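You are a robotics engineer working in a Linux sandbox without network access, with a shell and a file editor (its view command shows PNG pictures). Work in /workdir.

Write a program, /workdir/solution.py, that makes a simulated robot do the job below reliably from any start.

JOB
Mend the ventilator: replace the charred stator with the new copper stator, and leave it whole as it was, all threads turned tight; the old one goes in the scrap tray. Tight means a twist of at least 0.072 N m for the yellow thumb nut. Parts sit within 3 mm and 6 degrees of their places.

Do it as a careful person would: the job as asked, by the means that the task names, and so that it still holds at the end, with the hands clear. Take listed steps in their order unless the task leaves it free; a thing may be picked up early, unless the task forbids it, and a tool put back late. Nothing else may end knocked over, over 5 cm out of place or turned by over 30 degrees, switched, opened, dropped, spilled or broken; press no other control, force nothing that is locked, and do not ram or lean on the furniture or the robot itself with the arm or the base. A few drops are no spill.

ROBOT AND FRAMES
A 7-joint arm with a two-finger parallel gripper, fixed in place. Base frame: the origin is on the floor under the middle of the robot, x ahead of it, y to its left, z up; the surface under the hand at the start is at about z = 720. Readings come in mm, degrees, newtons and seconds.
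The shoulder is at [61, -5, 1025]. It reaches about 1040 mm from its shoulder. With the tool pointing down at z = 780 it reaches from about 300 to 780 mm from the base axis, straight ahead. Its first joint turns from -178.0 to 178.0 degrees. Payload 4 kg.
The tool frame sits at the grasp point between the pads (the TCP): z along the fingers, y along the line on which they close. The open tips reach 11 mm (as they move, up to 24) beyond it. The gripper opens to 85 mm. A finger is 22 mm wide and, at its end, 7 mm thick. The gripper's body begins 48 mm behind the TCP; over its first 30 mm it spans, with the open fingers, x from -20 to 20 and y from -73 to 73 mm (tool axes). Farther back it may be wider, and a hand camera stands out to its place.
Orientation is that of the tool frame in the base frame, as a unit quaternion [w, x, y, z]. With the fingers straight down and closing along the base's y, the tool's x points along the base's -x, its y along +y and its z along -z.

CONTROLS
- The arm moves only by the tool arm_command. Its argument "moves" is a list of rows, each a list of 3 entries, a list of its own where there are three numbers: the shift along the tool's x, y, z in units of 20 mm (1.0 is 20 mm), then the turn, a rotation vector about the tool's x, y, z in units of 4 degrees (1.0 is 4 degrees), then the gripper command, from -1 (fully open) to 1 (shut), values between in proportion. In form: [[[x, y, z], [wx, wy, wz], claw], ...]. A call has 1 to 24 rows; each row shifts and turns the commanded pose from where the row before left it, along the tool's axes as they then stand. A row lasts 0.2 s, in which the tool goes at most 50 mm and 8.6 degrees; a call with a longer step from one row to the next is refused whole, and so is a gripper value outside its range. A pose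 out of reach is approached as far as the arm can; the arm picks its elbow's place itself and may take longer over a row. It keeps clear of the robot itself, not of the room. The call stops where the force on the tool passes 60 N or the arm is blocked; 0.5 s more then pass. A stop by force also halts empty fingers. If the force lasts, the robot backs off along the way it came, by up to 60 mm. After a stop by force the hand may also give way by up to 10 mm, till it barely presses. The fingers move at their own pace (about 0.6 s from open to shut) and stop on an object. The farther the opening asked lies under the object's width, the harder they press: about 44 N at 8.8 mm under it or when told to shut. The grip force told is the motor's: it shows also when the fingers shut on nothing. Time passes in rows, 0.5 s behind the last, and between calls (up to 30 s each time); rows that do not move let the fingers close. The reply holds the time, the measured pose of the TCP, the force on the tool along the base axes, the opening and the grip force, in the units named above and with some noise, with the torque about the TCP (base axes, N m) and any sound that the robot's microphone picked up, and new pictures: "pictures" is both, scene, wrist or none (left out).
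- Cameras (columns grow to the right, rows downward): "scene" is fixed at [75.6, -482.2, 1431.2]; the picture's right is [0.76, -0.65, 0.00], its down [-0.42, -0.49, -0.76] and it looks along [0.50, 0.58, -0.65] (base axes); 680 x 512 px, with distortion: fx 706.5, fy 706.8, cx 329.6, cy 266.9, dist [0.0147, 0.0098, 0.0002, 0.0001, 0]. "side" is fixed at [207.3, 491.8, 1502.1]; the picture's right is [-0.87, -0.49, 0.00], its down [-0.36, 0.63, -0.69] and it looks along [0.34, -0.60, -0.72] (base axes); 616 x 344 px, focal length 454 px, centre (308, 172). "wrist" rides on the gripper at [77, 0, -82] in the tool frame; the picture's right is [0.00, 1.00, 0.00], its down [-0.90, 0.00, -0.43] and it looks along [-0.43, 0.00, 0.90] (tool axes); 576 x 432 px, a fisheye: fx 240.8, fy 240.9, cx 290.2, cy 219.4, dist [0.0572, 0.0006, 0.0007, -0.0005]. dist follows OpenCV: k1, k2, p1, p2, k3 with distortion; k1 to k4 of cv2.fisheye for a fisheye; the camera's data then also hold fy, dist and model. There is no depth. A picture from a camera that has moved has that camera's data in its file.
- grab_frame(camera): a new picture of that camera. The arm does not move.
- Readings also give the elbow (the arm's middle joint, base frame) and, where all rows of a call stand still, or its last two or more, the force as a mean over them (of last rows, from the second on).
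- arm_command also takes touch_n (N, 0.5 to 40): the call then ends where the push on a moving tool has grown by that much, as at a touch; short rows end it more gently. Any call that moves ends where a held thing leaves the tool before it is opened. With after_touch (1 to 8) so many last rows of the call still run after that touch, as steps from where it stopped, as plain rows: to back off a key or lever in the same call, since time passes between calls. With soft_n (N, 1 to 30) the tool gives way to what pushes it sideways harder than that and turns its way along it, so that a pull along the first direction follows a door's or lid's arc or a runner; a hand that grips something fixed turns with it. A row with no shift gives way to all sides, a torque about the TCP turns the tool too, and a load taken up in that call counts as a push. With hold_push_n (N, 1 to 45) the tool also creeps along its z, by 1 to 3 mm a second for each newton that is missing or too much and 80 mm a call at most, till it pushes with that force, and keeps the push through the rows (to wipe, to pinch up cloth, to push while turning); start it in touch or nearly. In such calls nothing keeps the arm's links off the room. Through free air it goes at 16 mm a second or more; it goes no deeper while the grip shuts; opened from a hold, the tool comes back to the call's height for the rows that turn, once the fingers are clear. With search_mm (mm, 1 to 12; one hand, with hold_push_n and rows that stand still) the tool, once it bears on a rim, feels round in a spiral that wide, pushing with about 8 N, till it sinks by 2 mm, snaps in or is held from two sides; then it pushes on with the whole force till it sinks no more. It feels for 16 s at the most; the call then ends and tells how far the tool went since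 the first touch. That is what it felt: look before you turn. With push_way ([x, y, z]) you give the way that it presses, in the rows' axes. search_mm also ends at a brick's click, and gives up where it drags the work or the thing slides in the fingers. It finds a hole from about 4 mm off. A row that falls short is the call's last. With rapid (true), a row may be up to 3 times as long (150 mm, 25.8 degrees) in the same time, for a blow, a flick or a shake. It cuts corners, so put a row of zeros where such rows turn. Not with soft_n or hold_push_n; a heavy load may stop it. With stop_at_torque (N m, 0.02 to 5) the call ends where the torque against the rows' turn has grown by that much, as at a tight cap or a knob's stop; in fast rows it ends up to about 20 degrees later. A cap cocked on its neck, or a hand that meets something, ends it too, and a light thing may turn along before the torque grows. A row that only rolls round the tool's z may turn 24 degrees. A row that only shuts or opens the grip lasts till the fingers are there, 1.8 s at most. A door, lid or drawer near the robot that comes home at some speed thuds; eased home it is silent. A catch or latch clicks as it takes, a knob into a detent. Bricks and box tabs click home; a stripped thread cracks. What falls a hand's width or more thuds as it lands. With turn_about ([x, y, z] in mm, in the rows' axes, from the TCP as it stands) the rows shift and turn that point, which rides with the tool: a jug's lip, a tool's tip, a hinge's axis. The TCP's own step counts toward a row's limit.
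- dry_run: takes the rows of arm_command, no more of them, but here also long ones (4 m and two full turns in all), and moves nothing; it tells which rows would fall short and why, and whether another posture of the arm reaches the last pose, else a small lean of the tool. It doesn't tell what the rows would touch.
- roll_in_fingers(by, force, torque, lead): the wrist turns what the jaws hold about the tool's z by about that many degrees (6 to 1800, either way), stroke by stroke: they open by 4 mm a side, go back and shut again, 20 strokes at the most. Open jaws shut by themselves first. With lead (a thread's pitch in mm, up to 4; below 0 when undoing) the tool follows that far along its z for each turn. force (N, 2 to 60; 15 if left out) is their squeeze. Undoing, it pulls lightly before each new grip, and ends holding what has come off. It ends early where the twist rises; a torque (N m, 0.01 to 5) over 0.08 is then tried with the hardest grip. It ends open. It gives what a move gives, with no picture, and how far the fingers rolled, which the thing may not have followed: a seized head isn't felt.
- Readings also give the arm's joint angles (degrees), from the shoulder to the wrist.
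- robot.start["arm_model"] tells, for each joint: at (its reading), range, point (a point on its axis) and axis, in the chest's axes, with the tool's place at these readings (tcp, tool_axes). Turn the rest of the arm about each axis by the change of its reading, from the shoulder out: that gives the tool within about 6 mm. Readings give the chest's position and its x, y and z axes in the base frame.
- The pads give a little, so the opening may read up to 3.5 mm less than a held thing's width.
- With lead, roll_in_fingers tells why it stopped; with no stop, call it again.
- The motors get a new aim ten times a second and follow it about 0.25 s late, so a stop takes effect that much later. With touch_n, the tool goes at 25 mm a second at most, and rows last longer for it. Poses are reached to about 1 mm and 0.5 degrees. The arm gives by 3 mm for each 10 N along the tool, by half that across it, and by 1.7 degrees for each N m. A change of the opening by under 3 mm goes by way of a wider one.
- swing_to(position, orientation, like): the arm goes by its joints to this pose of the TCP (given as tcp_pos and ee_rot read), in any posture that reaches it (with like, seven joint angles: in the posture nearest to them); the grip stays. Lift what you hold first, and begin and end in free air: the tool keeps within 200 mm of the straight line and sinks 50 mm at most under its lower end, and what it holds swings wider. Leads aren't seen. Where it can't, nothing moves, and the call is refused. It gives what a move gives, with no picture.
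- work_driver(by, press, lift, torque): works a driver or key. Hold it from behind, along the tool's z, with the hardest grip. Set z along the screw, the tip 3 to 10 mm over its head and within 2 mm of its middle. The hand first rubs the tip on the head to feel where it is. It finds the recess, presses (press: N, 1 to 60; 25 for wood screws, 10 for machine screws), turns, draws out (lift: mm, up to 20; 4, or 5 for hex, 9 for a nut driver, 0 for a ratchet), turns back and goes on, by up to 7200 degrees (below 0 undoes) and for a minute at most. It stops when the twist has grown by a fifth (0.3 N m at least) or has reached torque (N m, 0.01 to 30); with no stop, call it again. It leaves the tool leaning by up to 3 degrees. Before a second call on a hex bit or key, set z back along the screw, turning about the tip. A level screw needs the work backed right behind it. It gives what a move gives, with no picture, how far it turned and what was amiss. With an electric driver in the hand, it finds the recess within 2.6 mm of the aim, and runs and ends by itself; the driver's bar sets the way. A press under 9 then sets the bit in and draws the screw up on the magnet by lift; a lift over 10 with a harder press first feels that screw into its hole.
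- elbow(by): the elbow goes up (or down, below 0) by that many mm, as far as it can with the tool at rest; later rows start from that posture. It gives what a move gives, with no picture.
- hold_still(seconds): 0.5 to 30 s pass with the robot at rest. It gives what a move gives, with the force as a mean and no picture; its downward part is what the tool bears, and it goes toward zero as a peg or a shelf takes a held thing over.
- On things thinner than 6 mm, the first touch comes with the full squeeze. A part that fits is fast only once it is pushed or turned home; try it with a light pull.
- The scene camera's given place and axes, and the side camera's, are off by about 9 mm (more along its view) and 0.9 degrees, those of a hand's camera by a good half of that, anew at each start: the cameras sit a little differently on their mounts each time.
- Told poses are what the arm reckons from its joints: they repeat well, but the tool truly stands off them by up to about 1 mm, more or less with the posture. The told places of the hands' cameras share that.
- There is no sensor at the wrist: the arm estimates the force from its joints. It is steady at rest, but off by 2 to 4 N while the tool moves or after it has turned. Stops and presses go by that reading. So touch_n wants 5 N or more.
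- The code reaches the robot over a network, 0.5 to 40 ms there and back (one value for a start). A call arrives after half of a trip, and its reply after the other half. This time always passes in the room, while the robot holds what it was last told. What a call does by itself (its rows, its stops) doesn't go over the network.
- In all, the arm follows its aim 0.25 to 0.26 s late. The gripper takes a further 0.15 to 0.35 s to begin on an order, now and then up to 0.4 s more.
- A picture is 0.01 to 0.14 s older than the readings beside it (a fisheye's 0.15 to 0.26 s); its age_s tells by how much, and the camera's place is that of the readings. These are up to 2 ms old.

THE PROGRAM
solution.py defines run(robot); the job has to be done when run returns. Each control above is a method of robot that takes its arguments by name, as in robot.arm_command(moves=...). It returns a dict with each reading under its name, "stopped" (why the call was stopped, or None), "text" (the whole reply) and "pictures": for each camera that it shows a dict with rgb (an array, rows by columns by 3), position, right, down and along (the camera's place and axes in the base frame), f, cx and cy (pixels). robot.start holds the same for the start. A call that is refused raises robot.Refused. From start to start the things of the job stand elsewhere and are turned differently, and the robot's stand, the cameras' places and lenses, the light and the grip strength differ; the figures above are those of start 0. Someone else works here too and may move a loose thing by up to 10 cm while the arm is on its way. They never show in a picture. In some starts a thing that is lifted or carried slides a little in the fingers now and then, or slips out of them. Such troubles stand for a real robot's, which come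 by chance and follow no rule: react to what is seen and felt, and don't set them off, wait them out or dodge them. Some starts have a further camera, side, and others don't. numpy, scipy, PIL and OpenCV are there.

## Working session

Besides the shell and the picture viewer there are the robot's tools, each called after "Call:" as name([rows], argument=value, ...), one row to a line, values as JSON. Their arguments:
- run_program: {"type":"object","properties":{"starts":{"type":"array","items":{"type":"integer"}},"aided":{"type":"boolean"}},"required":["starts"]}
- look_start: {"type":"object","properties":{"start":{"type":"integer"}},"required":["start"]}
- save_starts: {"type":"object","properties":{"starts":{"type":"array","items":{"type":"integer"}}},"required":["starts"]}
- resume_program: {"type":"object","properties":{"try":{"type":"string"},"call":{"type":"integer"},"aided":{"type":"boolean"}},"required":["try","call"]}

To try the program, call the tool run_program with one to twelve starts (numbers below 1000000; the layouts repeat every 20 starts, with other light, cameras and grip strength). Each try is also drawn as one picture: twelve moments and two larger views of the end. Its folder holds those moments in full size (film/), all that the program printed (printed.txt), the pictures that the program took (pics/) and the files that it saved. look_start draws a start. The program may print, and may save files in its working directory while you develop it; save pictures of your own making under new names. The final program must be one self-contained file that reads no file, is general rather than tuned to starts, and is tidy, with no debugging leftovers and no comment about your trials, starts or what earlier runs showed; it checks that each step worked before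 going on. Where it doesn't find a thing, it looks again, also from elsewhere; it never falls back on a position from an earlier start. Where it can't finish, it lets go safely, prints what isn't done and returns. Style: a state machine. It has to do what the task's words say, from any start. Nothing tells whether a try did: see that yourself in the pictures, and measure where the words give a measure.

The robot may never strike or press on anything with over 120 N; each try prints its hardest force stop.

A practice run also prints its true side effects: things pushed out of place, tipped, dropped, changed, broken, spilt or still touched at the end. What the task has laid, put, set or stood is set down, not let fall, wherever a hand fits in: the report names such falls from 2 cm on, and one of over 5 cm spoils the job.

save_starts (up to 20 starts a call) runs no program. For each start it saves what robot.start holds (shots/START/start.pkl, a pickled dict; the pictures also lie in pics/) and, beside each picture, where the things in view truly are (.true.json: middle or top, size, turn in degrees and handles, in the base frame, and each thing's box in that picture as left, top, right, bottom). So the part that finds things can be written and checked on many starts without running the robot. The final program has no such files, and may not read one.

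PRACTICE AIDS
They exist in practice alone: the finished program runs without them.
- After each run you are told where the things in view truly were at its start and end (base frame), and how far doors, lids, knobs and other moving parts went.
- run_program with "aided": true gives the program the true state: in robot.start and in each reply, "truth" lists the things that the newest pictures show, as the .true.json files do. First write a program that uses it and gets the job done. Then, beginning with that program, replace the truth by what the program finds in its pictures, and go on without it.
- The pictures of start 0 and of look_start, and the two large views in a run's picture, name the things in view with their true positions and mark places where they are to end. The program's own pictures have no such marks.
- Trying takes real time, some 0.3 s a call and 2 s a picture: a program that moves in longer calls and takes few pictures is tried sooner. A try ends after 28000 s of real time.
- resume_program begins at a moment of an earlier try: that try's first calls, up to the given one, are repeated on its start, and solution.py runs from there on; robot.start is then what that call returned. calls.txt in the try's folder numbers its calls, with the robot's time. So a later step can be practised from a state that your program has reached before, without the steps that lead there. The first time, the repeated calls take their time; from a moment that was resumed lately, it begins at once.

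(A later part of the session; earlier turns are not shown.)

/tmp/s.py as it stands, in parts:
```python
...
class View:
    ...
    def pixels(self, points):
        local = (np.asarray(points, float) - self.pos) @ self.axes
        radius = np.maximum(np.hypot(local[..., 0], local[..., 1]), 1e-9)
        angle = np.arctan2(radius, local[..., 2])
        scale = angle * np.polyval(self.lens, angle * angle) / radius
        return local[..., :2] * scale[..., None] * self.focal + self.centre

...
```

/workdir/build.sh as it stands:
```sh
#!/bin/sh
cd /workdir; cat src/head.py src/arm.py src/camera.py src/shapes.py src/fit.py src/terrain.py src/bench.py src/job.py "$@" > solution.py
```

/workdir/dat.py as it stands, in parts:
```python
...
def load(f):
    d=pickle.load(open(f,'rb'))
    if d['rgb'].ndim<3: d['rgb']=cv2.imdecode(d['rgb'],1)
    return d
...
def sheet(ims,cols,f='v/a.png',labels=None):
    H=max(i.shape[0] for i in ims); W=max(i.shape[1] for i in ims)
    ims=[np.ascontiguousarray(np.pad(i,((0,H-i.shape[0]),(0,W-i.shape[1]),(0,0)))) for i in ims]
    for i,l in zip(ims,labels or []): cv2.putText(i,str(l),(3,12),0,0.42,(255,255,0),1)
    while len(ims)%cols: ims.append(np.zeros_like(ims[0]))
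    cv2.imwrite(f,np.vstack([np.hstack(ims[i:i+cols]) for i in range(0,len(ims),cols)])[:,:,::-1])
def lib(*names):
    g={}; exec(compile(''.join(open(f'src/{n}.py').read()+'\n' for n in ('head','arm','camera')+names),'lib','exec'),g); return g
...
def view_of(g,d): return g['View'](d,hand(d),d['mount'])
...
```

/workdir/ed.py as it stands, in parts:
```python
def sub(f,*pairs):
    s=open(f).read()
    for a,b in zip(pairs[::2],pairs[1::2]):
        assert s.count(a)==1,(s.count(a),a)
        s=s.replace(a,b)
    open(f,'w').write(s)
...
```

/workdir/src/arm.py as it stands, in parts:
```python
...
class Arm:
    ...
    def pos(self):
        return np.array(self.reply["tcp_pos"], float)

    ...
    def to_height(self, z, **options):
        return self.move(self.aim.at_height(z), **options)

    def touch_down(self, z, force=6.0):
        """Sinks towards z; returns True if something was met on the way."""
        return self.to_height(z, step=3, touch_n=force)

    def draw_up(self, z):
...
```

```bash
cd /workdir && python3 -c "
from dat import *
g=lib()
ims=[]
for n in (1,3,4,5,6):
    d=load(glob.glob(f'runs/026_start18/{n:03d}_*')[0]); v=view_of(g,d)
    im=d['rgb'].copy(); p=v.pixels(np.array([[463.3,-209.7,720.]]))[0]
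    cv2.circle(im,tuple(np.int32(p)),8,(255,0,0),1); ims.append(im)
    print(n,[(t['name'],t['centre']) for t in d['truth']])
sheet(ims,3)
"
```

```text
Traceback (most recent call last):
  File "<string>", line 9, in <module>
    print(n,[(t['name'],t['centre']) for t in d['truth']])
                        ~^^^^^^^^^^
KeyError: 'centre'
```

View /workdir/v/a.png

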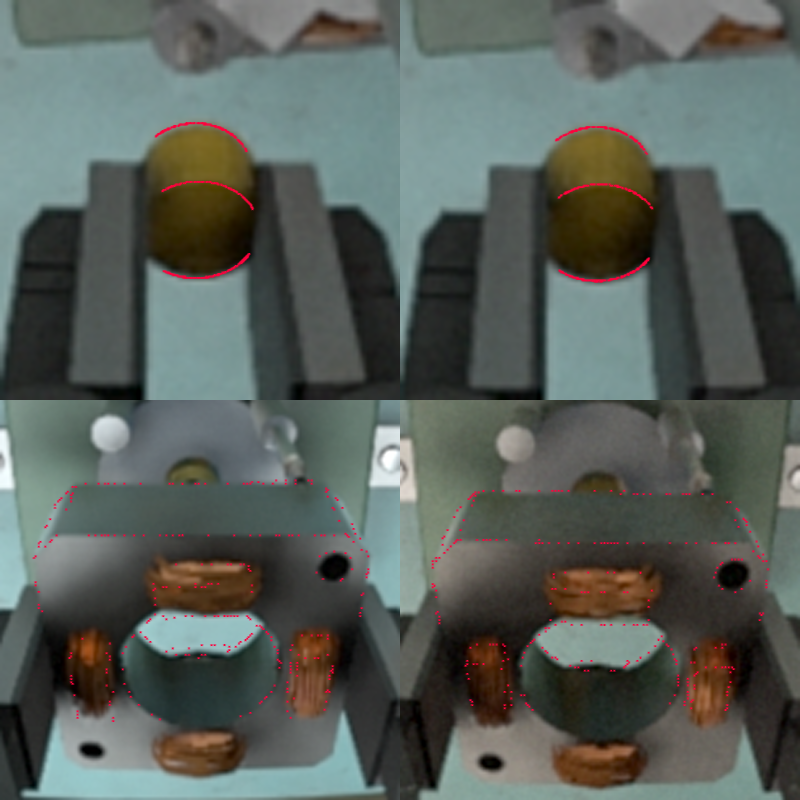

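```bash
cd /workdir && python3 -c "
from dat import *
g=lib()
ims=[]
for n in (1,3,4,5,6):
    d=load(glob.glob(f'runs/026_start18/{n:03d}_*')[0]); v=view_of(g,d)
    im=d['rgb'].copy(); p=v.pixels(np.array([[463.3,-209.7,720.]]))[0]
    cv2.circle(im,tuple(np.int32(p)),8,(255,0,0),1); ims.append(im)
    if n==1: print(n,[(t['name'],t.get('centre')) for t in d['truth']])
sheet(ims,3)
" && echo ok
```

```text
1 [('copper stator', [459.0, 144.0, 739.0]), ('small rotor', [500.0, -35.0, 799.0]), ('bearing bridge', [500.0, -35.0, 801.0]), ('blue impeller', [500.0, -46.0, 835.0]), ('yellow thumb nut', [477.0, -12.0, 799.0]), ('white nose cap', [500.0, -35.0, 857.0]), ('charred stator', [500.0, -35.0, 777.0]), ('scrap', None), ('scrap tray', [640.0, -265.0, 734.0]), ('rotor rest', [620.0, 95.0, 731.0]), ('ventilator leaflet', [794.0, 49.0, 853.0])]
ok
```

View /workdir/v/a.png

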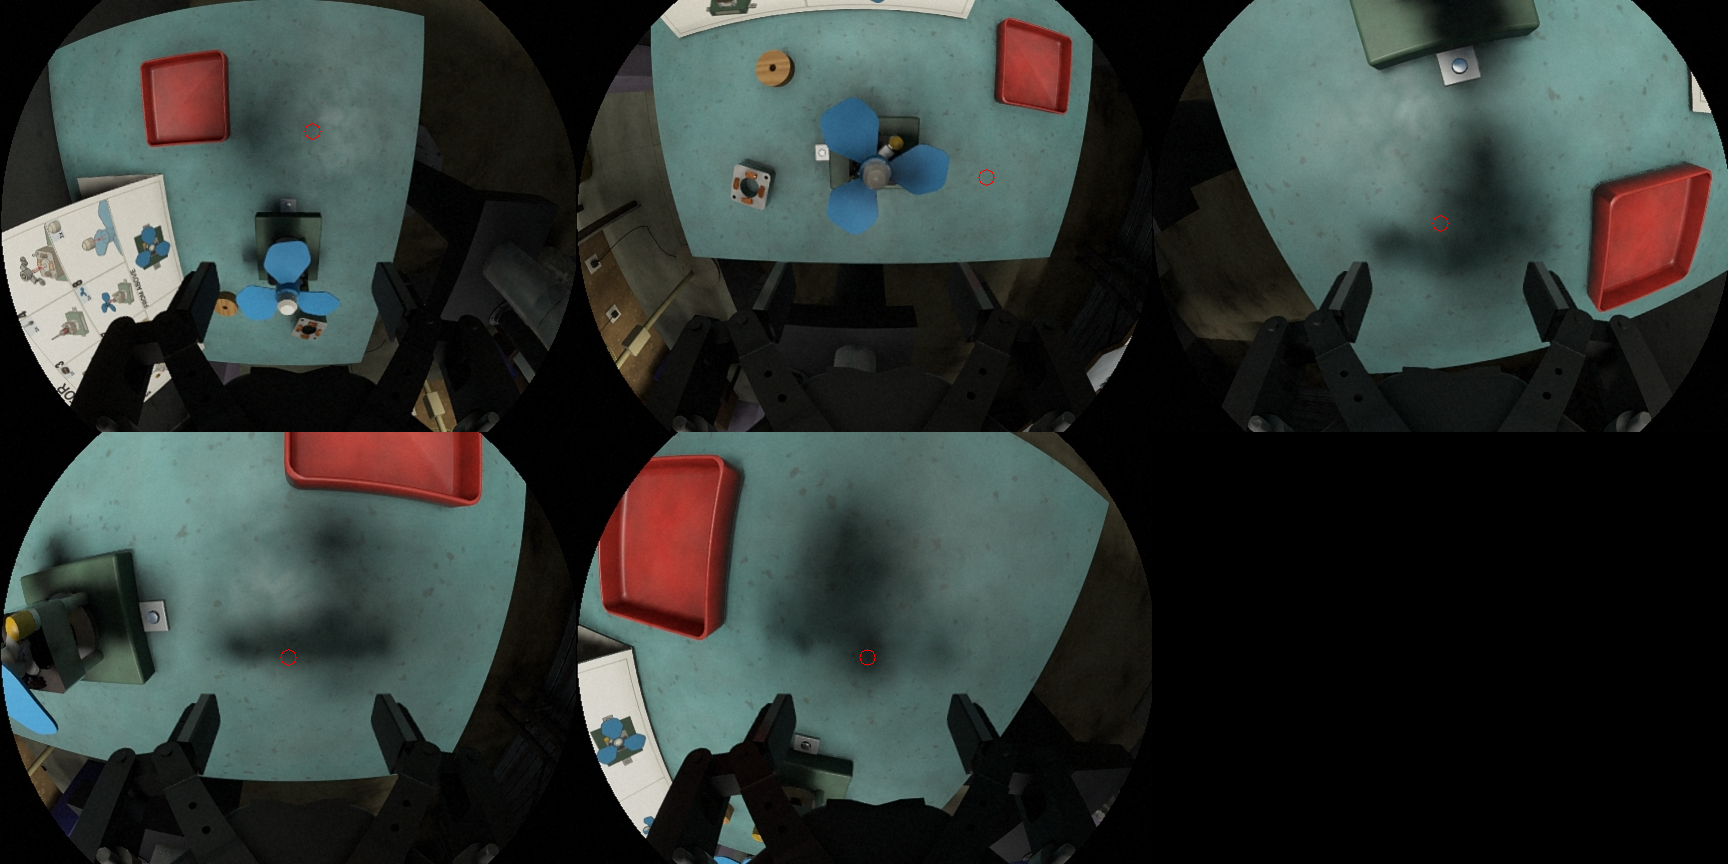

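```bash
cd /workdir && for d in runs/026_start*; do echo "== $d touches $(grep -c 'touch_.*stopped' $d/detail.txt) picks $(grep -c 'STATE PICK' $d/detail.txt) end $(tail -1 $d/calls.txt)"; grep -E "SETBACK|HELD.*False|SINK.*False" $d/detail.txt | cut -c1-190 | head -12; done; grep -h "NUT height" runs/026_start*/detail.txt | awk '{printf "%s ", $4}'
```

```text
== runs/026_start1 touches 29 picks 14 end 528 1091.9 s arm_command
== runs/026_start10 touches 29 picks 14 end 577 1134.4 s arm_command
== runs/026_start12 touches 31 picks 15 end 595 1208.2 s arm_command
== runs/026_start13 touches 28 picks 15 end 560 1148.4 s arm_command
t=70 SETBACK LIFT [('cap', 'table')] it slipped out of the fingers at [ -0.4   0.4 170.9]
== runs/026_start15 touches 34 picks 14 end 639 1258.4 s arm_command
== runs/026_start17 touches 32 picks 17 end 564 1161.4 s arm_command
t=564 HELD new stator False [ 0.4  0.  31.9] [ 3.8 -0.8  0. ] -2.5 0.19 [3.8 0.8 0. ] ERR [3.6 2.1 6.2] 2.3
t=564 SETBACK INSERT [('new stator', 'ventilator')] it does not go in at [ -0.9   0.2 116.6]
t=588 HELD new stator False [ 0.1  0.  32.2] [ 2.8 -1.  -0. ] 0.2 0.22 [2.8 1.  0. ] ERR [2.4 1.6 3.8] -0.6
t=588 SETBACK INSERT [('new stator', 'ventilator')] it does not go in at [ -0.6   0.7 118. ]
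t=612 HELD new stator False [-0.4  0.  32.3] [ 2.1 -0.4 -0. ] -0.5 0.21 [2.1 0.4 0. ] ERR [1.7 1.3 3.8] 0.4
t=612 SETBACK INSERT [('new stator', 'ventilator')] it does not go in at [ -0.   -0.2 117.6]
== runs/026_start18 touches 2 picks 9 end 100 164.2 s arm_command
t=81 SETBACK PICK [('impeller', 'table')] the fingers did not close on it at [  0.3  -0.7 142.5]
t=92 SETBACK PICK [('impeller', 'table')] the fingers did not close on it at [  0.6  -0.5 143.1]
t=103 SETBACK PICK [('impeller', 'table')] the fingers did not close on it at [  0.5  -0.4 143.1]
t=114 SETBACK PICK [('impeller', 'table')] the fingers did not close on it at [  0.9  -0.7 143.2]
t=125 SETBACK PICK [('impeller', 'table')] the fingers did not close on it at [  0.4  -0.5 142.9]
t=136 SETBACK PICK [('impeller', 'table')] the fingers did not close on it at [  0.3  -0.1 142.5]
t=151 SETBACK PICK [('impeller', 'table')] the fingers did not close on it at [  0.5  -0.3 142.6]
t=162 SETBACK PICK [('impeller', 'table')] the fingers did not close on it at [  0.2  -0.6 142.6]
== runs/026_start2 touches 30 picks 14 end 573 1141.1 s arm_command
== runs/026_start3 touches 30 picks 17 end 595 1196.8 s arm_command
t=93 SETBACK PARK [('impeller', 'table')] it slipped out of the fingers at [ -49.2 -211.5   65.9]
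t=529 SETBACK LIFT [('bridge', 'table')] it slipped out of the fingers at [ -0.    0.1 173.4]
t=707 HELD bridge False [-1.1  0.  39.9] [ 6.3 -0.5  0. ] 0.7 0.34 [ 5.8 -1.9  0. ] ERR [ 1.3 -0.1  1.4] -0.9
t=707 SETBACK INSERT [('bridge', 'ventilator')] it does not go in at [  0.8   0.3 172.9]
== runs/026_start4 touches 29 picks 14 end 551 1138.6 s arm_command
== runs/026_start7 touches 29 picks 14 end 534 1089.7 s arm_command
== runs/026_start8 touches 29 picks 14 end 554 1132.8 s arm_command
0.0 2.4 0.0 2.0 4.6 0.0 0.0 4.3 -0.3 -0.1 0.0 2.2 0.0 2.5 4.8 0.2 0.0 4.4 -0.1 -0.2 0.0 2.6 0.0 2.2 5.0 0.3 0.4 0.2 0.2 4.6 0.1 -0.3 0.0 2.4 0.0 2.5 4.5 -0.1 0.0 4.7 0.2 0.2 0.0 2.3 0.0 1.7 2.7 5.2 0.3 0.3 0.4 0.2 0.3 4.1 -0.3 -0.3 0.0 2.0 0.0 1.9 4.7 0.1 0.0 4.3 -0.2 -0.3 0.0 2.2 0.0 2.3 4.6 0.1 -0.1 4.9 0.4 0.1 0.2 0.0 2.2 0.0 2.1 4.6 0.2 -0.1 4.6 0.0 0.1 0.0 2.4 0.0 2.2 4.6 0.0 0.0 4.5 -0.1 -0.3 0.0 2.3 0.0 2.3 4.9 -0.2 0.1 4.3 -0.2 -0.3 0.0 2.1 0.0 2.0 5.0 0.0 0.0 4.4 0.1 0.2 
```

```bash
cd /workdir && cat src/shapes.py src/fit.py
```

```text
# ---------------------------------------------------------------- shapes
# A shape maps points to (signed distance, paint) pairs. Its origin is the middle of its underside.


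def between(value, low, high):
    return np.maximum(low - value, value - high)


def both(*distances):
    return np.maximum.reduce(distances)


def under_cone(r, z, outer, inner):
    """Distance to the cone through two (radius, height) points."""
    run, rise = outer[0] - inner[0], inner[1] - outer[1]
    return (rise * (r - outer[0]) + run * (z - outer[1])) / np.hypot(run, rise)


def cap_shape(x, y, z):
    r = np.hypot(x, y)
    return [(both(r - 11.5, 0.5 - z, under_cone(r, z, (11.5, 13.5), (8, 19)), under_cone(r, z, (8, 19), (0, 21)),
                  np.minimum(3.2 - r, 7 - z)), "white")]


def impeller_shape(x, y, z):
    """One blade points along the x axis."""
    r, angle = np.hypot(x, y), np.radians(wrap(np.degrees(np.arctan2(y, x)), 120))
    out, across = r * np.cos(angle), r * np.sin(angle)
    outline = np.abs(across) - 28.5 + np.maximum(0.63 * (44 - out), 0.4 * (out - 44))
    blade = both(between(out, 10, 71.5), 0.85 * outline, 0.9 * (np.abs(z - 8 - 0.23 * across) - 1))
    return [(both(between(r, 3.3, 14.8), between(z, 0, 22)), "blue"), (blade, "blue")]


def collar_shape(x, y, z):
    return [(both(between(np.hypot(x, y), 4.5, 11.4), between(z, 0.9, 8)), "brown")]


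def nut_shape(x, y, z):
    r = np.hypot(x, y)
    return [(both(r - 6.7, 1.3 - z, under_cone(r, z, (6.7, 13), (0, 15)), np.minimum(2.8 - r, 9 - z)), "yellow")]


def bridge_shape(x, y, z):
    """The arms lie along the x axis."""
    r, x, y = np.hypot(x, y), np.abs(x), np.abs(y)
    return [(both(between(r, 5.7, 11), between(z, 10.5, 26)), "steel"),
            (both(between(r, 3.9, 5.7), between(z, 10.5, 26)), "brass"),
            (both(between(x, 8, 23.5), y - 7, between(z, 10.3, 14.3)), "steel"),
            (both(between(x, 20.5, 23.5), y - 3.5, between(z, 0, 14.3)), "steel"),
            (both(between(x, 22.5, 27), y - 3.5, between(z, 0, 4)), "steel"),
            (both(between(np.hypot(x - STUD_RADIUS, y), 3.3, 6.7), between(z, 0, 4)), "steel")]


def rotor_shape(x, y, z):
    r = np.hypot(x, y)
    return [(both(r - radius, between(z, low, high)), "steel")
            for radius, low, high in ((13.9, 12.5, 44), (4, 0, 78), (3, 0, 104))]


def stator_shape(x, y, z, core="steel", coil="copper"):
    """The holes for the studs lie on the x axis, which is a diagonal of the square."""
    u, v, r = np.abs(x + y) * 0.7071, np.abs(x - y) * 0.7071, np.hypot(x, y)
    far, near = np.maximum(u, v), np.minimum(u, v)
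    hole, layers = np.hypot(np.abs(x) - STUD_RADIUS, y) - 3.2, between(z, 7.7, 30.3)
    return [(both(far - 29, (u + v) * 0.7071 - 37.8, 15 - r, -hole, layers), core), (both(hole, layers), "shadow"),
            (both(between(far, 17, 23.3), near - 8, between(z, 1.5, 36.5)), coil)]


def charred_shape(x, y, z):
    return stator_shape(x, y, z, "soot", "soot")


def rest_shape(x, y, z):
    return [(both(between(np.hypot(x, y), 4.7, 24), between(z, 0, 22)), "wood")]


def tray_shape(x, y, z):
    out = np.hypot(np.maximum(np.abs(x) - 48, 0), np.maximum(np.abs(y) - 48, 0)) - 12.7 + 0.1 * (27 - z)
    return [(both(out, between(z, 0, 27), np.minimum(-1.5 - out, z - 4)), "red")]


def frame_shape(x, y, z):
    """The fan's base, posts and studs, roughly."""
    r = np.hypot(x, y)
    return [(both(r - radius, between(z, 0, height)), "steel")
            for radius, height in ((88, 8), (72, PLATE_HEIGHT), (37, 80))]


@dataclass(frozen=True)
class Kind:
    """What a thing looks like, and how it is handled. Heights are those of its underside."""
    shape: object
    radius: float
    height: float
    period: int  # the turn after which it looks the same; 0 if it is round
    paint: str  # the colour by which it is spotted from afar
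    seat: float = 0.0  # above the table when it is fitted
    entry: float = 0.0  # above the table when it is just off its shaft or studs
    grip: float = 0.0  # under the TCP when it is held
    width: float = 0.0  # between the pads
    holds: tuple = tuple(range(0, 360, 15))  # the hand's yaws that suit it, against its own
    sides: tuple = ()  # the turns about its axis with which it can lie on its side
    flank: float = 0.0  # how far along its axis it is taken when it lies so
    flips: bool = False  # whether it can lie upside down, and looks different then


STUD_RADIUS, PLATE_HEIGHT, REST_SEAT, TRAY_FLOOR = 32.4, 26.0, 13.0, 4.0
NUT = Kind(nut_shape, 7, 15, 0, "yellow", 72, 80, 31, 13.3, sides=(0,), flank=12)
STATOR = Kind(stator_shape, 40, 38, 180, "copper", 38, 73, 32, 58, (45, 135, 225, 315), (45, 135), 19)
KINDS = {
    "cap": Kind(cap_shape, 12, 21, 0, "white", 126, 132, 27, 22.5, sides=(0,), flank=12, flips=True),
    "impeller": Kind(impeller_shape, 74, 22, 120, "blue", 104, 132, 38, 29, flips=True),
    "collar": Kind(collar_shape, 12, 8, 0, "brown", 94, 132, 25.5, 23.5),
    "nut 1": NUT,
    "nut 2": NUT,
    "bridge": Kind(bridge_shape, 40, 26, 180, "steel", 68, 121, 40.5, 21, (22.5, 157.5, 202.5, 337.5), (0,), 26, True),
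    "rotor": Kind(rotor_shape, 14, 105, 0, "steel", 27, 80, 103, 6, sides=(0,), flank=92),
    "old stator": replace(STATOR, shape=charred_shape, paint="soot"),
    "new stator": STATOR,
    "rest": Kind(rest_shape, 24, 22, 0, "wood"),
    "tray": Kind(tray_shape, 82, 28, 90, "red"),
    "frame": Kind(frame_shape, 88, 80, 0, "steel"),
}


def distance_to(kind, points):
    return np.minimum.reduce([distance for distance, _ in kind.shape(*points.T)])


def normals(kind, points):
    slope = np.stack([distance_to(kind, points + d) - distance_to(kind, points - d) for d in 0.06 * np.eye(3)], -1)
    return slope / (np.linalg.norm(slope, axis=1, keepdims=True) + 1e-9)


@functools.cache
def cloud(kind):
    """Points all over a shape's surface."""
    step = np.clip(kind.radius / 12, 1.5, 4)
    span = np.arange(-kind.radius - 2, kind.radius + 2, step)
    grid = np.stack(np.meshgrid(span, span, np.arange(-1, kind.height + 2, step)), -1).reshape(-1, 3)
    near = grid[np.abs(distance_to(kind, grid)) < step / 2]
    return near - distance_to(kind, near)[:, None] * normals(kind, near)


# ---------------------------------------------------------------- fitting shapes to pictures


@dataclass
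class Pose:
    axes: np.ndarray
    origin: np.ndarray
    score: float = 0.0

    @property
    def yaw(self):
        return heading(self.axes[:, 0])

    @property
    def tilt(self):
        return np.degrees(np.arccos(np.clip(self.axes[2, 2], -1, 1)))

    @property
    def toppled(self):
        return self.tilt > 20

    def points(self, local):
        return self.origin + np.asarray(local, float) @ self.axes.T

    def raised(self, rise):
        return Pose(self.axes, self.origin + rise * Z)


def trace(kind, eye, rays, nearest, farthest):
    """Marches rays to a shape; gives depth, normal and paint ("" for a miss) for each."""
    flat = rays.reshape(-1, 3)
    depth, hit, live = np.full(len(flat), nearest), np.zeros(len(flat), bool), np.arange(len(flat))
    for _ in range(70):
        gap = distance_to(kind, eye + flat[live] * depth[live, None])
        depth[live] += gap
        hit[live[gap < 0.04]] = True
        live = live[(gap >= 0.04) & (depth[live] < farthest)]
    spots = eye + flat[hit] * depth[hit, None]
    distances, names = zip(*kind.shape(*spots.T))
    normal, paint = np.zeros_like(flat), np.full(len(flat), "", "U8")
    normal[hit] = normals(kind, spots)
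    paint[hit] = np.array(names)[np.argmin(distances, axis=0)]
    depth[~hit] = 1e3
    return depth.reshape(rays.shape[:2]), normal.reshape(rays.shape), paint.reshape(rays.shape[:2])


class Sketch:
    """The edges and painted faces that a shape shows to a view, kept as points on the shape."""

    def __init__(self, view, kind, pose, detail=140):
        self.view = view
        hull = pose.points([spin(angle) @ [1.05 * kind.radius, 0, z]
                            for angle in range(0, 360, 30) for z in (0, kind.height)])
        corners, ranges = view.pixels(hull), np.linalg.norm(hull - view.pos, axis=1)
        low, high = np.clip(corners.min(0) - 3, -40, 620), np.clip(corners.max(0) + 3, -40, 620)
        step = max(0.3, np.sqrt(np.prod(np.maximum(high - low, 1))) / detail)
        pixels = np.stack(np.meshgrid(*(np.arange(a, max(b, a + 4 * step), step) for a, b in zip(low, high))), -1)
        eye, rays = (view.pos - pose.origin) @ pose.axes, view.rays(pixels) @ pose.axes
        nearest = max(5.0, ranges.min() - kind.radius - kind.height / 2)
        depth, normal, paint = trace(kind, eye, rays, nearest, ranges.max() + 2)
        solid, spots = paint != "", eye + rays * depth[..., None]

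        layers = np.dstack([1.5 * solid, normal, depth * solid / 25] + [paint == name for name in set(paint[solid])])
        down, right = np.gradient(smooth(layers, 1.2), axis=(0, 1))
        across = np.arctan2(2 * (down * right).sum(2), (right * right - down * down).sum(2))
        points, angles = [], []
        for one, other in ((np.s_[1:], np.s_[:-1]), (np.s_[:, 1:], np.s_[:, :-1])):
            gap = spots[one] - spots[other]
            ledge = np.minimum(np.abs((gap * normal[one]).sum(2)), np.abs((gap * normal[other]).sum(2))) > 1.5
            crease = (normal[one] * normal[other]).sum(2) < 0.85
            edge = (paint[one] != paint[other]) | (solid[one] & (crease | ledge))
            points.append(eye + (rays[one] + rays[other])[edge] / 2 * np.minimum(depth[one], depth[other])[edge, None])
            angles.append(across[one][edge])
        points, angles = np.concatenate(points), np.concatenate(angles)
        shown = view.shows(pose.points(points))
        keep = self.pick(shown, 4 * detail)
        self.edge_points, self.edge_angles = points[keep], angles[keep]
        self.cover = shown.sum() / max(len(shown), 20)

        keep = self.pick(view.shows(pose.points(spots[solid])), 2 * detail)
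        points, names = spots[solid][keep], paint[solid][keep]
        lit = np.clip(normal[solid][keep] @ pose.axes[2], 0.15, 1)
        self.faces = [(name, points[names == name], lit[names == name] / np.sqrt((names == name).sum()))
                      for name in set(names)]

    @staticmethod
    def pick(wanted, count):
        return np.random.default_rng(0).permutation(np.flatnonzero(wanted))[:count]

    def score(self, axes, origins, sigma):
        """How well edges and paints agree with the picture, from 0 to 1, at one origin or an array of them."""
        origins = np.asarray(origins)[..., None, :]
        if self.cover < 0.1 or not self.faces:
            return np.zeros(origins.shape[:-2])
        pixels = self.view.pixels(origins + self.edge_points @ axes.T)
        xx, xy, yy = np.moveaxis(sample(self.view.edges(sigma), pixels), -1, 0)
        aligned = (xx - yy) * np.cos(self.edge_angles) + 2 * xy * np.sin(self.edge_angles)
        strength = np.sqrt(xx + yy + 1e-8)
        edges = (aligned / (strength * (strength + 0.12))).mean(-1)
        paints = sum(sample(self.view.paint(name), self.view.pixels(origins + points @ axes.T)) @ weights
                     for name, points, weights in self.faces) / sum(weights.sum() for *_, weights in self.faces)
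        return edges * (0.4 + 0.6 * paints) + 0.15 * paints


def joint_score(sketches, axes, origins, sigma):
    covers = [sketch.cover for sketch in sketches]
    return sum(s.cover * s.score(axes, origins, sigma) for s in sketches) / max(sum(covers), 0.5)


def scan(views, kind, poses, shifts, reach):
    """Slides each pose over a grid spanned by the shifts; gives the two best places for each, best first."""
    span = np.arange(-reach, reach + 0.1, 2.0)
    offsets = np.array(list(itertools.product(span, repeat=len(shifts)))) @ np.array(shifts)
    found = []
    for pose in poses:
        scores = joint_score([Sketch(view, kind, pose, 45) for view in views], pose.axes, pose.origin + offsets, 2.0)
        for _ in range(2):
            found.append(Pose(pose.axes, pose.origin + offsets[scores.argmax()], scores.max()))
            scores[np.linalg.norm(offsets - offsets[scores.argmax()], axis=1) < 5] = -1
    return sorted(found, key=lambda pose: -pose.score)


def refine(views, kind, pose, shifts, turns=(), sigmas=(1.6, 0.9)):
    """Polishes a pose by shifts along, and turns about, the given directions."""
    count, middle = len(shifts) + len(turns), kind.height / 2 * Z
    degrees_per_mm = np.degrees(1 / max(kind.radius, kind.height / 2))

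    def moved(steps):
        turn = sum((step * degrees_per_mm * axis for step, axis in zip(steps[len(shifts):], turns)), np.zeros(3))
        axes = Rotation.from_rotvec(turn, degrees=True).as_matrix() @ pose.axes
        return axes, pose.points(middle) - axes @ middle + steps[:len(shifts)] @ np.reshape(shifts, (-1, 3))

    for sigma in sigmas:
        sketches = [Sketch(view, kind, pose) for view in views]
        simplex = np.vstack([np.zeros(count), 0.6 * sigma * np.eye(count)])
        best = minimize(lambda steps: -joint_score(sketches, *moved(steps), sigma), simplex[0], method="Nelder-Mead",
                        options={"initial_simplex": simplex, "xatol": 0.04, "fatol": 2e-4, "maxfev": 80 * count})
        pose = Pose(*moved(best.x), -float(best.fun))
    return pose


def resting(kind, axes, place):
    """The pose in which a thing with these axes lies on a surface, its bulk over the place."""
    points = cloud(kind) @ axes.T
    return Pose(axes, place - np.r_[points[:, :2].mean(0), points[:, 2].min() if axes[2, 2] < 0.9 else 0])


def bulk(kind, pose):
    return pose.points(cloud(kind).mean(0))


def ways_to_lie(kind, toppled):
    """The axes with which a thing can rest on a flat surface."""
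    ways = [spin(yaw) for yaw in range(0, kind.period or 1, 15)]
    if toppled:
        ways += [way @ turned(X, 180) for way in ways if kind.flips]
        ways += [spin(yaw) @ turned(X, 90) @ spin(side) for yaw in range(0, 360, 15) for side in kind.sides]
    return ways


def best_fit(views, kind, poses, shifts, reach):
    """The best match to be had by shifting one of the poses and turning it about the upright."""
    guesses = scan(views[:1], kind, poses, shifts, reach)[:4]
    fits = [refine(views, kind, guess, shifts, [Z] if kind.period or 5 < guess.tilt < 175 else [])
            for guess in guesses if guess.score >= min(0.6 * guesses[0].score, guesses[0].score)]
    return max(fits, key=lambda pose: pose.score)


def spot(views, kind, ground, ways):
    """Looks for a thing over a grid of ground points (NaN where it cannot be); gives its likeliest pose."""
    valid = np.isfinite(ground[..., 2])
    spots = np.nan_to_num(ground) + min(kind.height * 0.7, 22) * Z
    shown = [view.shows(spots) & valid for view in views]
    seen = sum(sample(view.paint(kind.paint), view.pixels(spots)) * where for view, where in zip(views, shown))
    size = 0.6 * kind.radius / (ground[1, 0, 0] - ground[0, 0, 0])
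    density = smooth(seen / np.maximum(sum(shown), 1), max(size, 1))
    peaks = np.argwhere(valid & (density == cv2.dilate(density, np.ones((7, 7)))) & (density > 0.02))
    best = Pose(np.eye(3), spots[0, 0])
    for peak in sorted(map(tuple, peaks), key=lambda peak: -density[peak])[:5]:
        near = sorted((view for view, where in zip(views, shown) if where[peak]),
                      key=lambda view: np.linalg.norm(view.pos - ground[peak]))[:3]
        if near and best.score < 0.45:
            pose = best_fit(near, kind, [resting(kind, axes, ground[peak]) for axes in ways], [X, Y], 14)
            best = max(best, pose, key=lambda pose: pose.score)
    return best
```

```bash
cd /workdir; grep -l "left the" runs/*/detail.txt runs/*/printed.txt 2>/dev/null | head -30
```

```text
runs/020_start8/detail.txt
runs/021_start1/detail.txt
runs/021_start14/detail.txt
runs/021_start15/detail.txt
runs/021_start18/detail.txt
runs/021_start3/detail.txt
runs/025_start13/detail.txt
runs/026_start3/detail.txt
runs/012_start0/printed.txt
runs/015_start3/printed.txt
```

```bash
cd /workdir && for f in runs/02[0-6]_*/detail.txt; do grep -H -B2 "left the" $f | cut -c1-210; done | head -70; cat ed.py
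```

```text
runs/020_start8/detail.txt-   t=382 n=2 p=[449.4  65.8 828.8] err=[-0.6  0.8  0.8] yaw=135 F=[1.6, 1.4, 0.7] w=22.0 gf=43.1 j=[-2.9, 31.1, -17.4, 113.3, 15.3, 37.8, -69.4] []  []
runs/020_start8/detail.txt-PIC 29 bridge_off_grip
runs/020_start8/detail.txt:   t=385 n=7 p=[449.7  66.  896.5] err=[0. 0. 0.] yaw=135 F=[1.9, 2.2, -2.2] w=0.0 gf=34.2 j=[-4.9, 24.0, -19.8, 108.5, 10.9, 49.4, -65.5] [] stopped in row 7: the held thing left the
--
runs/020_start8/detail.txt-   t=502 n=2 p=[342.4 -34.6 760.3] err=[ 1.4 -0.6  0.3] yaw=135 F=[0.3, -1.0, -0.7] w=21.2 gf=43.6 j=[-11.7, 33.0, -5.8, 136.8, 16.5, 10.7, -54.0] []  []
runs/020_start8/detail.txt-PIC 59 bridge_on_grip
runs/020_start8/detail.txt:   t=504 n=6 p=[341.4 -34.4 896.1] err=[0. 0. 0.] yaw=135 F=[-1.4, -0.2, -1.0] w=0.0 gf=35.0 j=[-22.1, 10.6, -17.1, 127.9, 4.8, 41.5, -42.9] [] stopped in row 6: the held thing left t
runs/021_start1/detail.txt-   t=418 n=1 p=[449.6  64.7 906.4] err=[-0.4 -0.3 -0. ] yaw=135 F=[0.2, 0.5, -1.8] w=22.1 gf=32.1 j=[-5.1, 22.8, -19.0, 107.9, 9.2, 50.8, -63.6] []  []
runs/021_start1/detail.txt-   t=420 n=7 p=[ 418.5 -125.4  906.4] err=[-1.5 -0.4 -0. ] yaw=135 F=[-0.3, 0.6, -0.5] w=0.0 gf=23.1 j=[-31.7, 20.7, -15.9, 110.6, 7.1, 49.6, -33.0] []  ['heard: thud, thud']
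runs/021_start1/detail.txt:   t=421 n=6 p=[ 418.4 -125.7  899.4] err=[0. 0. 0.] yaw=135 F=[0.6, 0.5, -0.3] w=0.0 gf=23.0 j=[-31.5, 21.5, -15.5, 111.2, 7.4, 48.4, -33.2] [] stopped in row 2: the held thing left 
runs/021_start14/detail.txt-   t=440 n=2 p=[449.3  15.3 790.4] err=[-0.7  0.3  0.4] yaw=90 F=[1.9, 0.8, 0.8] w=58.0 gf=30.8 j=[0.0, 34.2, -2.7, 116.3, 2.8, 29.8, -95.0] []  []
runs/021_start14/detail.txt-PIC 40 old_off_grip
runs/021_start14/detail.txt:   t=443 n=9 p=[449.7  15.7 840.6] err=[0. 0. 0.] yaw=90 F=[1.2, 0.2, 0.2] w=0.0 gf=24.3 j=[-0.1, 27.9, -2.8, 113.9, 1.9, 38.4, -94.2] [] stopped in row 9: the held thing left the to
runs/021_start15/detail.txt-   t=321 n=1 p=[ 474.8 -115.8  829.2] err=[-0.5 -0.7  0.6] yaw=288 F=[-3.0, -0.4, -0.3] w=19.5 gf=0.0 j=[-45.0, 41.7, -45.2, 105.9, 38.8, 49.1, 87.9] []  []
runs/021_start15/detail.txt-   t=323 n=3 p=[ 472.8 -112.6  829.3] err=[-0.1 -0.6  0.7] yaw=268 F=[-1.1, 1.4, 0.1] w=19.5 gf=0.0 j=[-41.8, 39.5, -39.9, 106.5, 34.2, 46.6, 71.7] []  []
runs/021_start15/detail.txt:   t=328 n=20 p=[ 476.8 -109.6  832.8] err=[0. 0. 0.] yaw=324 F=[-0.6, -0.3, 2.5] w=9.3 gf=0.1 j=[-50.9, 48.0, -59.0, 105.6, 49.9, 56.7, 113.6] ['turn_about', 'rapid'] stopped in row
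runs/021_start18/detail.txt-   t=725 n=2 p=[479.  -14.6 822.5] err=[-0.8  0.2 -0.5] yaw=315 F=[-1.0, 0.1, 1.4] w=14.0 gf=41.0 j=[-23.2, 36.8, -30.7, 108.6, 27.0, 42.0, 112.1] []  []
runs/021_start18/detail.txt-PIC 72 nut1_on_grip
runs/021_start18/detail.txt:   t=726 n=10 p=[479.7 -14.4 846. ] err=[0. 0. 0.] yaw=315 F=[-1.9, 1.3, 1.5] w=0.0 gf=32.3 j=[-25.4, 34.2, -32.9, 107.9, 24.9, 44.4, 114.2] [] stopped in row 5: the held thing left 
--
runs/021_start18/detail.txt-   t=735 n=2 p=[479.5 -14.9 823.5] err=[-0.3 -0.1  0.5] yaw=315 F=[0.4, 0.0, 2.6] w=14.0 gf=40.5 j=[-23.3, 36.8, -31.0, 108.5, 27.4, 42.3, 111.8] []  []
runs/021_start18/detail.txt-PIC 76 nut1_on_grip
runs/021_start18/detail.txt:   t=736 n=10 p=[479.6 -14.5 845.7] err=[0. 0. 0.] yaw=315 F=[2.4, -0.4, 1.8] w=0.0 gf=33.1 j=[-24.3, 34.6, -32.6, 107.1, 25.7, 45.9, 113.0] [] stopped in row 5: the held thing left 
--
runs/021_start18/detail.txt-   t=745 n=2 p=[479.7 -15.1 822.3] err=[-0.1 -0.3 -0.7] yaw=315 F=[-1.4, -1.1, 0.5] w=14.0 gf=41.2 j=[-23.6, 36.9, -31.2, 108.6, 27.7, 42.1, 111.5] []  []
runs/021_start18/detail.txt-PIC 80 nut1_on_grip
runs/021_start18/detail.txt:   t=746 n=10 p=[478.9 -14.5 846. ] err=[0. 0. 0.] yaw=315 F=[-0.8, -2.5, -2.3] w=0.0 gf=33.3 j=[-24.9, 34.5, -33.1, 107.5, 25.8, 45.5, 113.0] [] stopped in row 5: the held thing lef
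runs/021_start3/detail.txt-   t=402 n=1 p=[499.4 114.8 908.1] err=[-0.6 -0.2  0.4] yaw=135 F=[1.8, -0.7, 1.0] w=22.1 gf=40.6 j=[2.5, 29.2, -17.6, 96.6, 10.2, 55.8, -69.0] []  []
runs/021_start3/detail.txt-   t=403 n=6 p=[489.7 264.8 907.8] err=[-0.3 -0.2  0.1] yaw=135 F=[0.5, -2.0, 1.3] w=0.0 gf=31.2 j=[20.5, 35.1, -18.0, 86.1, 11.8, 60.6, -86.4] []  ['heard: thud']
runs/021_start3/detail.txt:   t=404 n=6 p=[489.5 264.6 906.5] err=[0. 0. 0.] yaw=135 F=[0.5, -0.1, -1.7] w=0.0 gf=31.3 j=[20.7, 35.2, -17.7, 86.1, 11.6, 60.6, -86.2] [] stopped in row 1: the held thing left the
--
runs/021_start3/detail.txt-PIC 53 new_lift
runs/021_start3/detail.txt-   t=487 n=2 p=[568.2 369.  851.1] err=[0.2 0.  1.8] yaw=227 F=[-0.7, 0.5, -5.5] w=57.9 gf=40.5 j=[21.2, 58.0, -37.1, 58.2, 32.4, 72.6, -6.7] []  []
runs/021_start3/detail.txt:   t=490 n=21 p=[532.9 233.8 850.7] err=[0. 0. 0.] yaw=154 F=[-0.6, -1.0, 0.3] w=0.0 gf=32.9 j=[13.7, 42.5, -21.4, 85.3, 17.4, 55.1, -65.8] [] stopped in row 12: the held thing left t
runs/025_start13/detail.txt-   t=90 n=2 p=[601.2  64.6 861.1] e=[-0.1 -1.  -0.4] y=134.9 pi=0 F=[0.9, 0.4, 1.7] w=30.1 gf=35.1 j=[  2  42  -8  80   7  58 -57] []  
runs/025_start13/detail.txt-t=90 STATE LIFT [('impeller', 'table')] 1
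runs/025_start13/detail.txt:   t=93 n=9 p=[604.2  66.2 911.2] e=[0. 0. 0.] y=134.8 pi=1 F=[-0.5, -1.7, -1.1] w=0.0 gf=27.8 j=[  2  38  -8  77   6  64 -56] ['touch_'] stopped in row 9: the held thing left the to
--
runs/025_start13/detail.txt-   t=330 n=3 p=[573.2  88.3 843. ] e=[ 0.3 -0.3 -0.1] y=182.1 pi=0 F=[-0.5, -1.1, -0.6] w=13.1 gf=35.0 j=[-10  46 -34  87  29  57 -31] ['touch_']  
runs/025_start13/detail.txt-t=330 STATE PARK [('nut 1', 'table')] 1
runs/025_start13/detail.txt:   t=334 n=13 p=[688.7 -41.8 773.1] e=[0. 0. 0.] y=131.0 pi=0 F=[0.3, 0.0, -0.5] w=0.0 gf=11.2 j=[-13  61 -21  62  22  61 -58] [] stopped in row 13: the held thing left the tool; the
runs/026_start3/detail.txt-   t=90 n=8 p=[500.5 115.7 901.3] e=[ 0.4 -0.3 -0.1] y=149.8 pi=0 F=[-0.6, -1.9, 0.3] w=28.8 gf=41.0 j=[  3  30 -16  97   9  55 -53] ['touch_']  
runs/026_start3/detail.txt-t=90 STATE PARK [('impeller', 'table')] 1
runs/026_start3/detail.txt:   t=93 n=11 p=[451.2 -96.6 785.3] e=[0. 0. 0.] y=121.6 pi=-1 F=[0.5, 1.0, 0.7] w=0.0 gf=31.5 j=[-19  36  -6 113   7  31 -50] [] stopped in row 11: the held thing left the tool; the c
def sub(f,*pairs):
    s=open(f).read()
    for a,b in zip(pairs[::2],pairs[1::2]):
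        assert s.count(a)==1,(s.count(a),a)
        s=s.replace(a,b)
    open(f,'w').write(s)
def block(f,start,end,new):
    s=open(f).read(); a=s.index(start); b=s.index(end,a+1) if end else len(s)
    open(f,'w').write(s[:a]+new+s[b:])
```

```bash
cd /workdir && python3 - <<'E'
from ed import *
sub('src/arm.py','''        """Sinks towards z; returns True if something was met on the way."""
        return self.to_height(z, step=3, touch_n=force)
''','''        """Sinks towards z; returns True if something was met. The force reading wanders, so a touch must repeat."""
        met_at = np.inf
        while self.to_height(z, step=3, touch_n=force):
            if met_at - self.pos[2] < 1.0:
                return True
            met_at = self.pos[2]
        return False
''')
E
for s in 1 4 7 8; do grep -m1 -n "STATE LOCATE \[('new stator'" runs/026_start$s/detail.txt; done; ls runs/026_start7/snap* | sed -n 14,22p; grep -n -E " 5[0-9][0-9]\.[0-9] s" runs/026_start7/calls.txt | sed -n 1,80p | awk '{printf "%s %s | ", $1, $2}'
```

```text
365:t=537 STATE LOCATE [('new stator', 'ventilator')] 0
364:t=533 STATE LOCATE [('new stator', 'ventilator')] 0
372:t=543 STATE LOCATE [('new stator', 'ventilator')] 0
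373:t=534 STATE LOCATE [('new stator', 'ventilator')] 0
runs/026_start7/snap0513.3.pk
runs/026_start7/snap0514.0.pk
runs/026_start7/snap0542.3.pk
runs/026_start7/snap0543.0.pk
runs/026_start7/snap0581.0.pk
runs/026_start7/snap0581.8.pk
runs/026_start7/snap0609.5.pk
runs/026_start7/snap0610.2.pk
runs/026_start7/snap0637.1.pk
235:235 500.2 | 236:236 502.8 | 237:237 503.5 | 238:238 506.0 | 239:239 506.7 | 240:240 508.0 | 241:241 508.9 | 242:242 511.1 | 243:243 512.2 | 244:244 513.3 | 245:245 514.0 | 246:246 515.0 | 247:247 518.0 | 248:248 518.7 | 249:249 520.1 | 250:250 521.1 | 251:251 524.4 | 252:252 526.4 | 253:253 528.9 | 254:254 533.2 | 255:255 533.9 | 256:256 537.5 | 257:257 539.9 | 258:258 541.2 | 259:259 542.3 | 260:260 543.0 | 261:261 544.5 | 262:262 549.8 | 263:263 552.4 | 264:264 553.0 | 265:265 554.5 | 266:266 555.4 | 267:267 556.3 | 268:268 559.6 | 269:269 561.4 | 270:270 563.1 | 271:271 568.5 | 272:272 569.8 | 273:273 570.5 | 274:274 571.9 | 275:275 574.0 | 276:276 578.4 | 277:277 579.9 | 278:278 581.0 | 279:279 581.8 | 280:280 583.2 | 281:281 586.1 | 282:282 586.8 | 283:283 588.0 | 284:284 588.9 | 285:285 589.8 | 286:286 593.5 | 287:287 594.8 | 288:288 596.5 | 289:289 599.1 | 290:290 599.8 | 
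```

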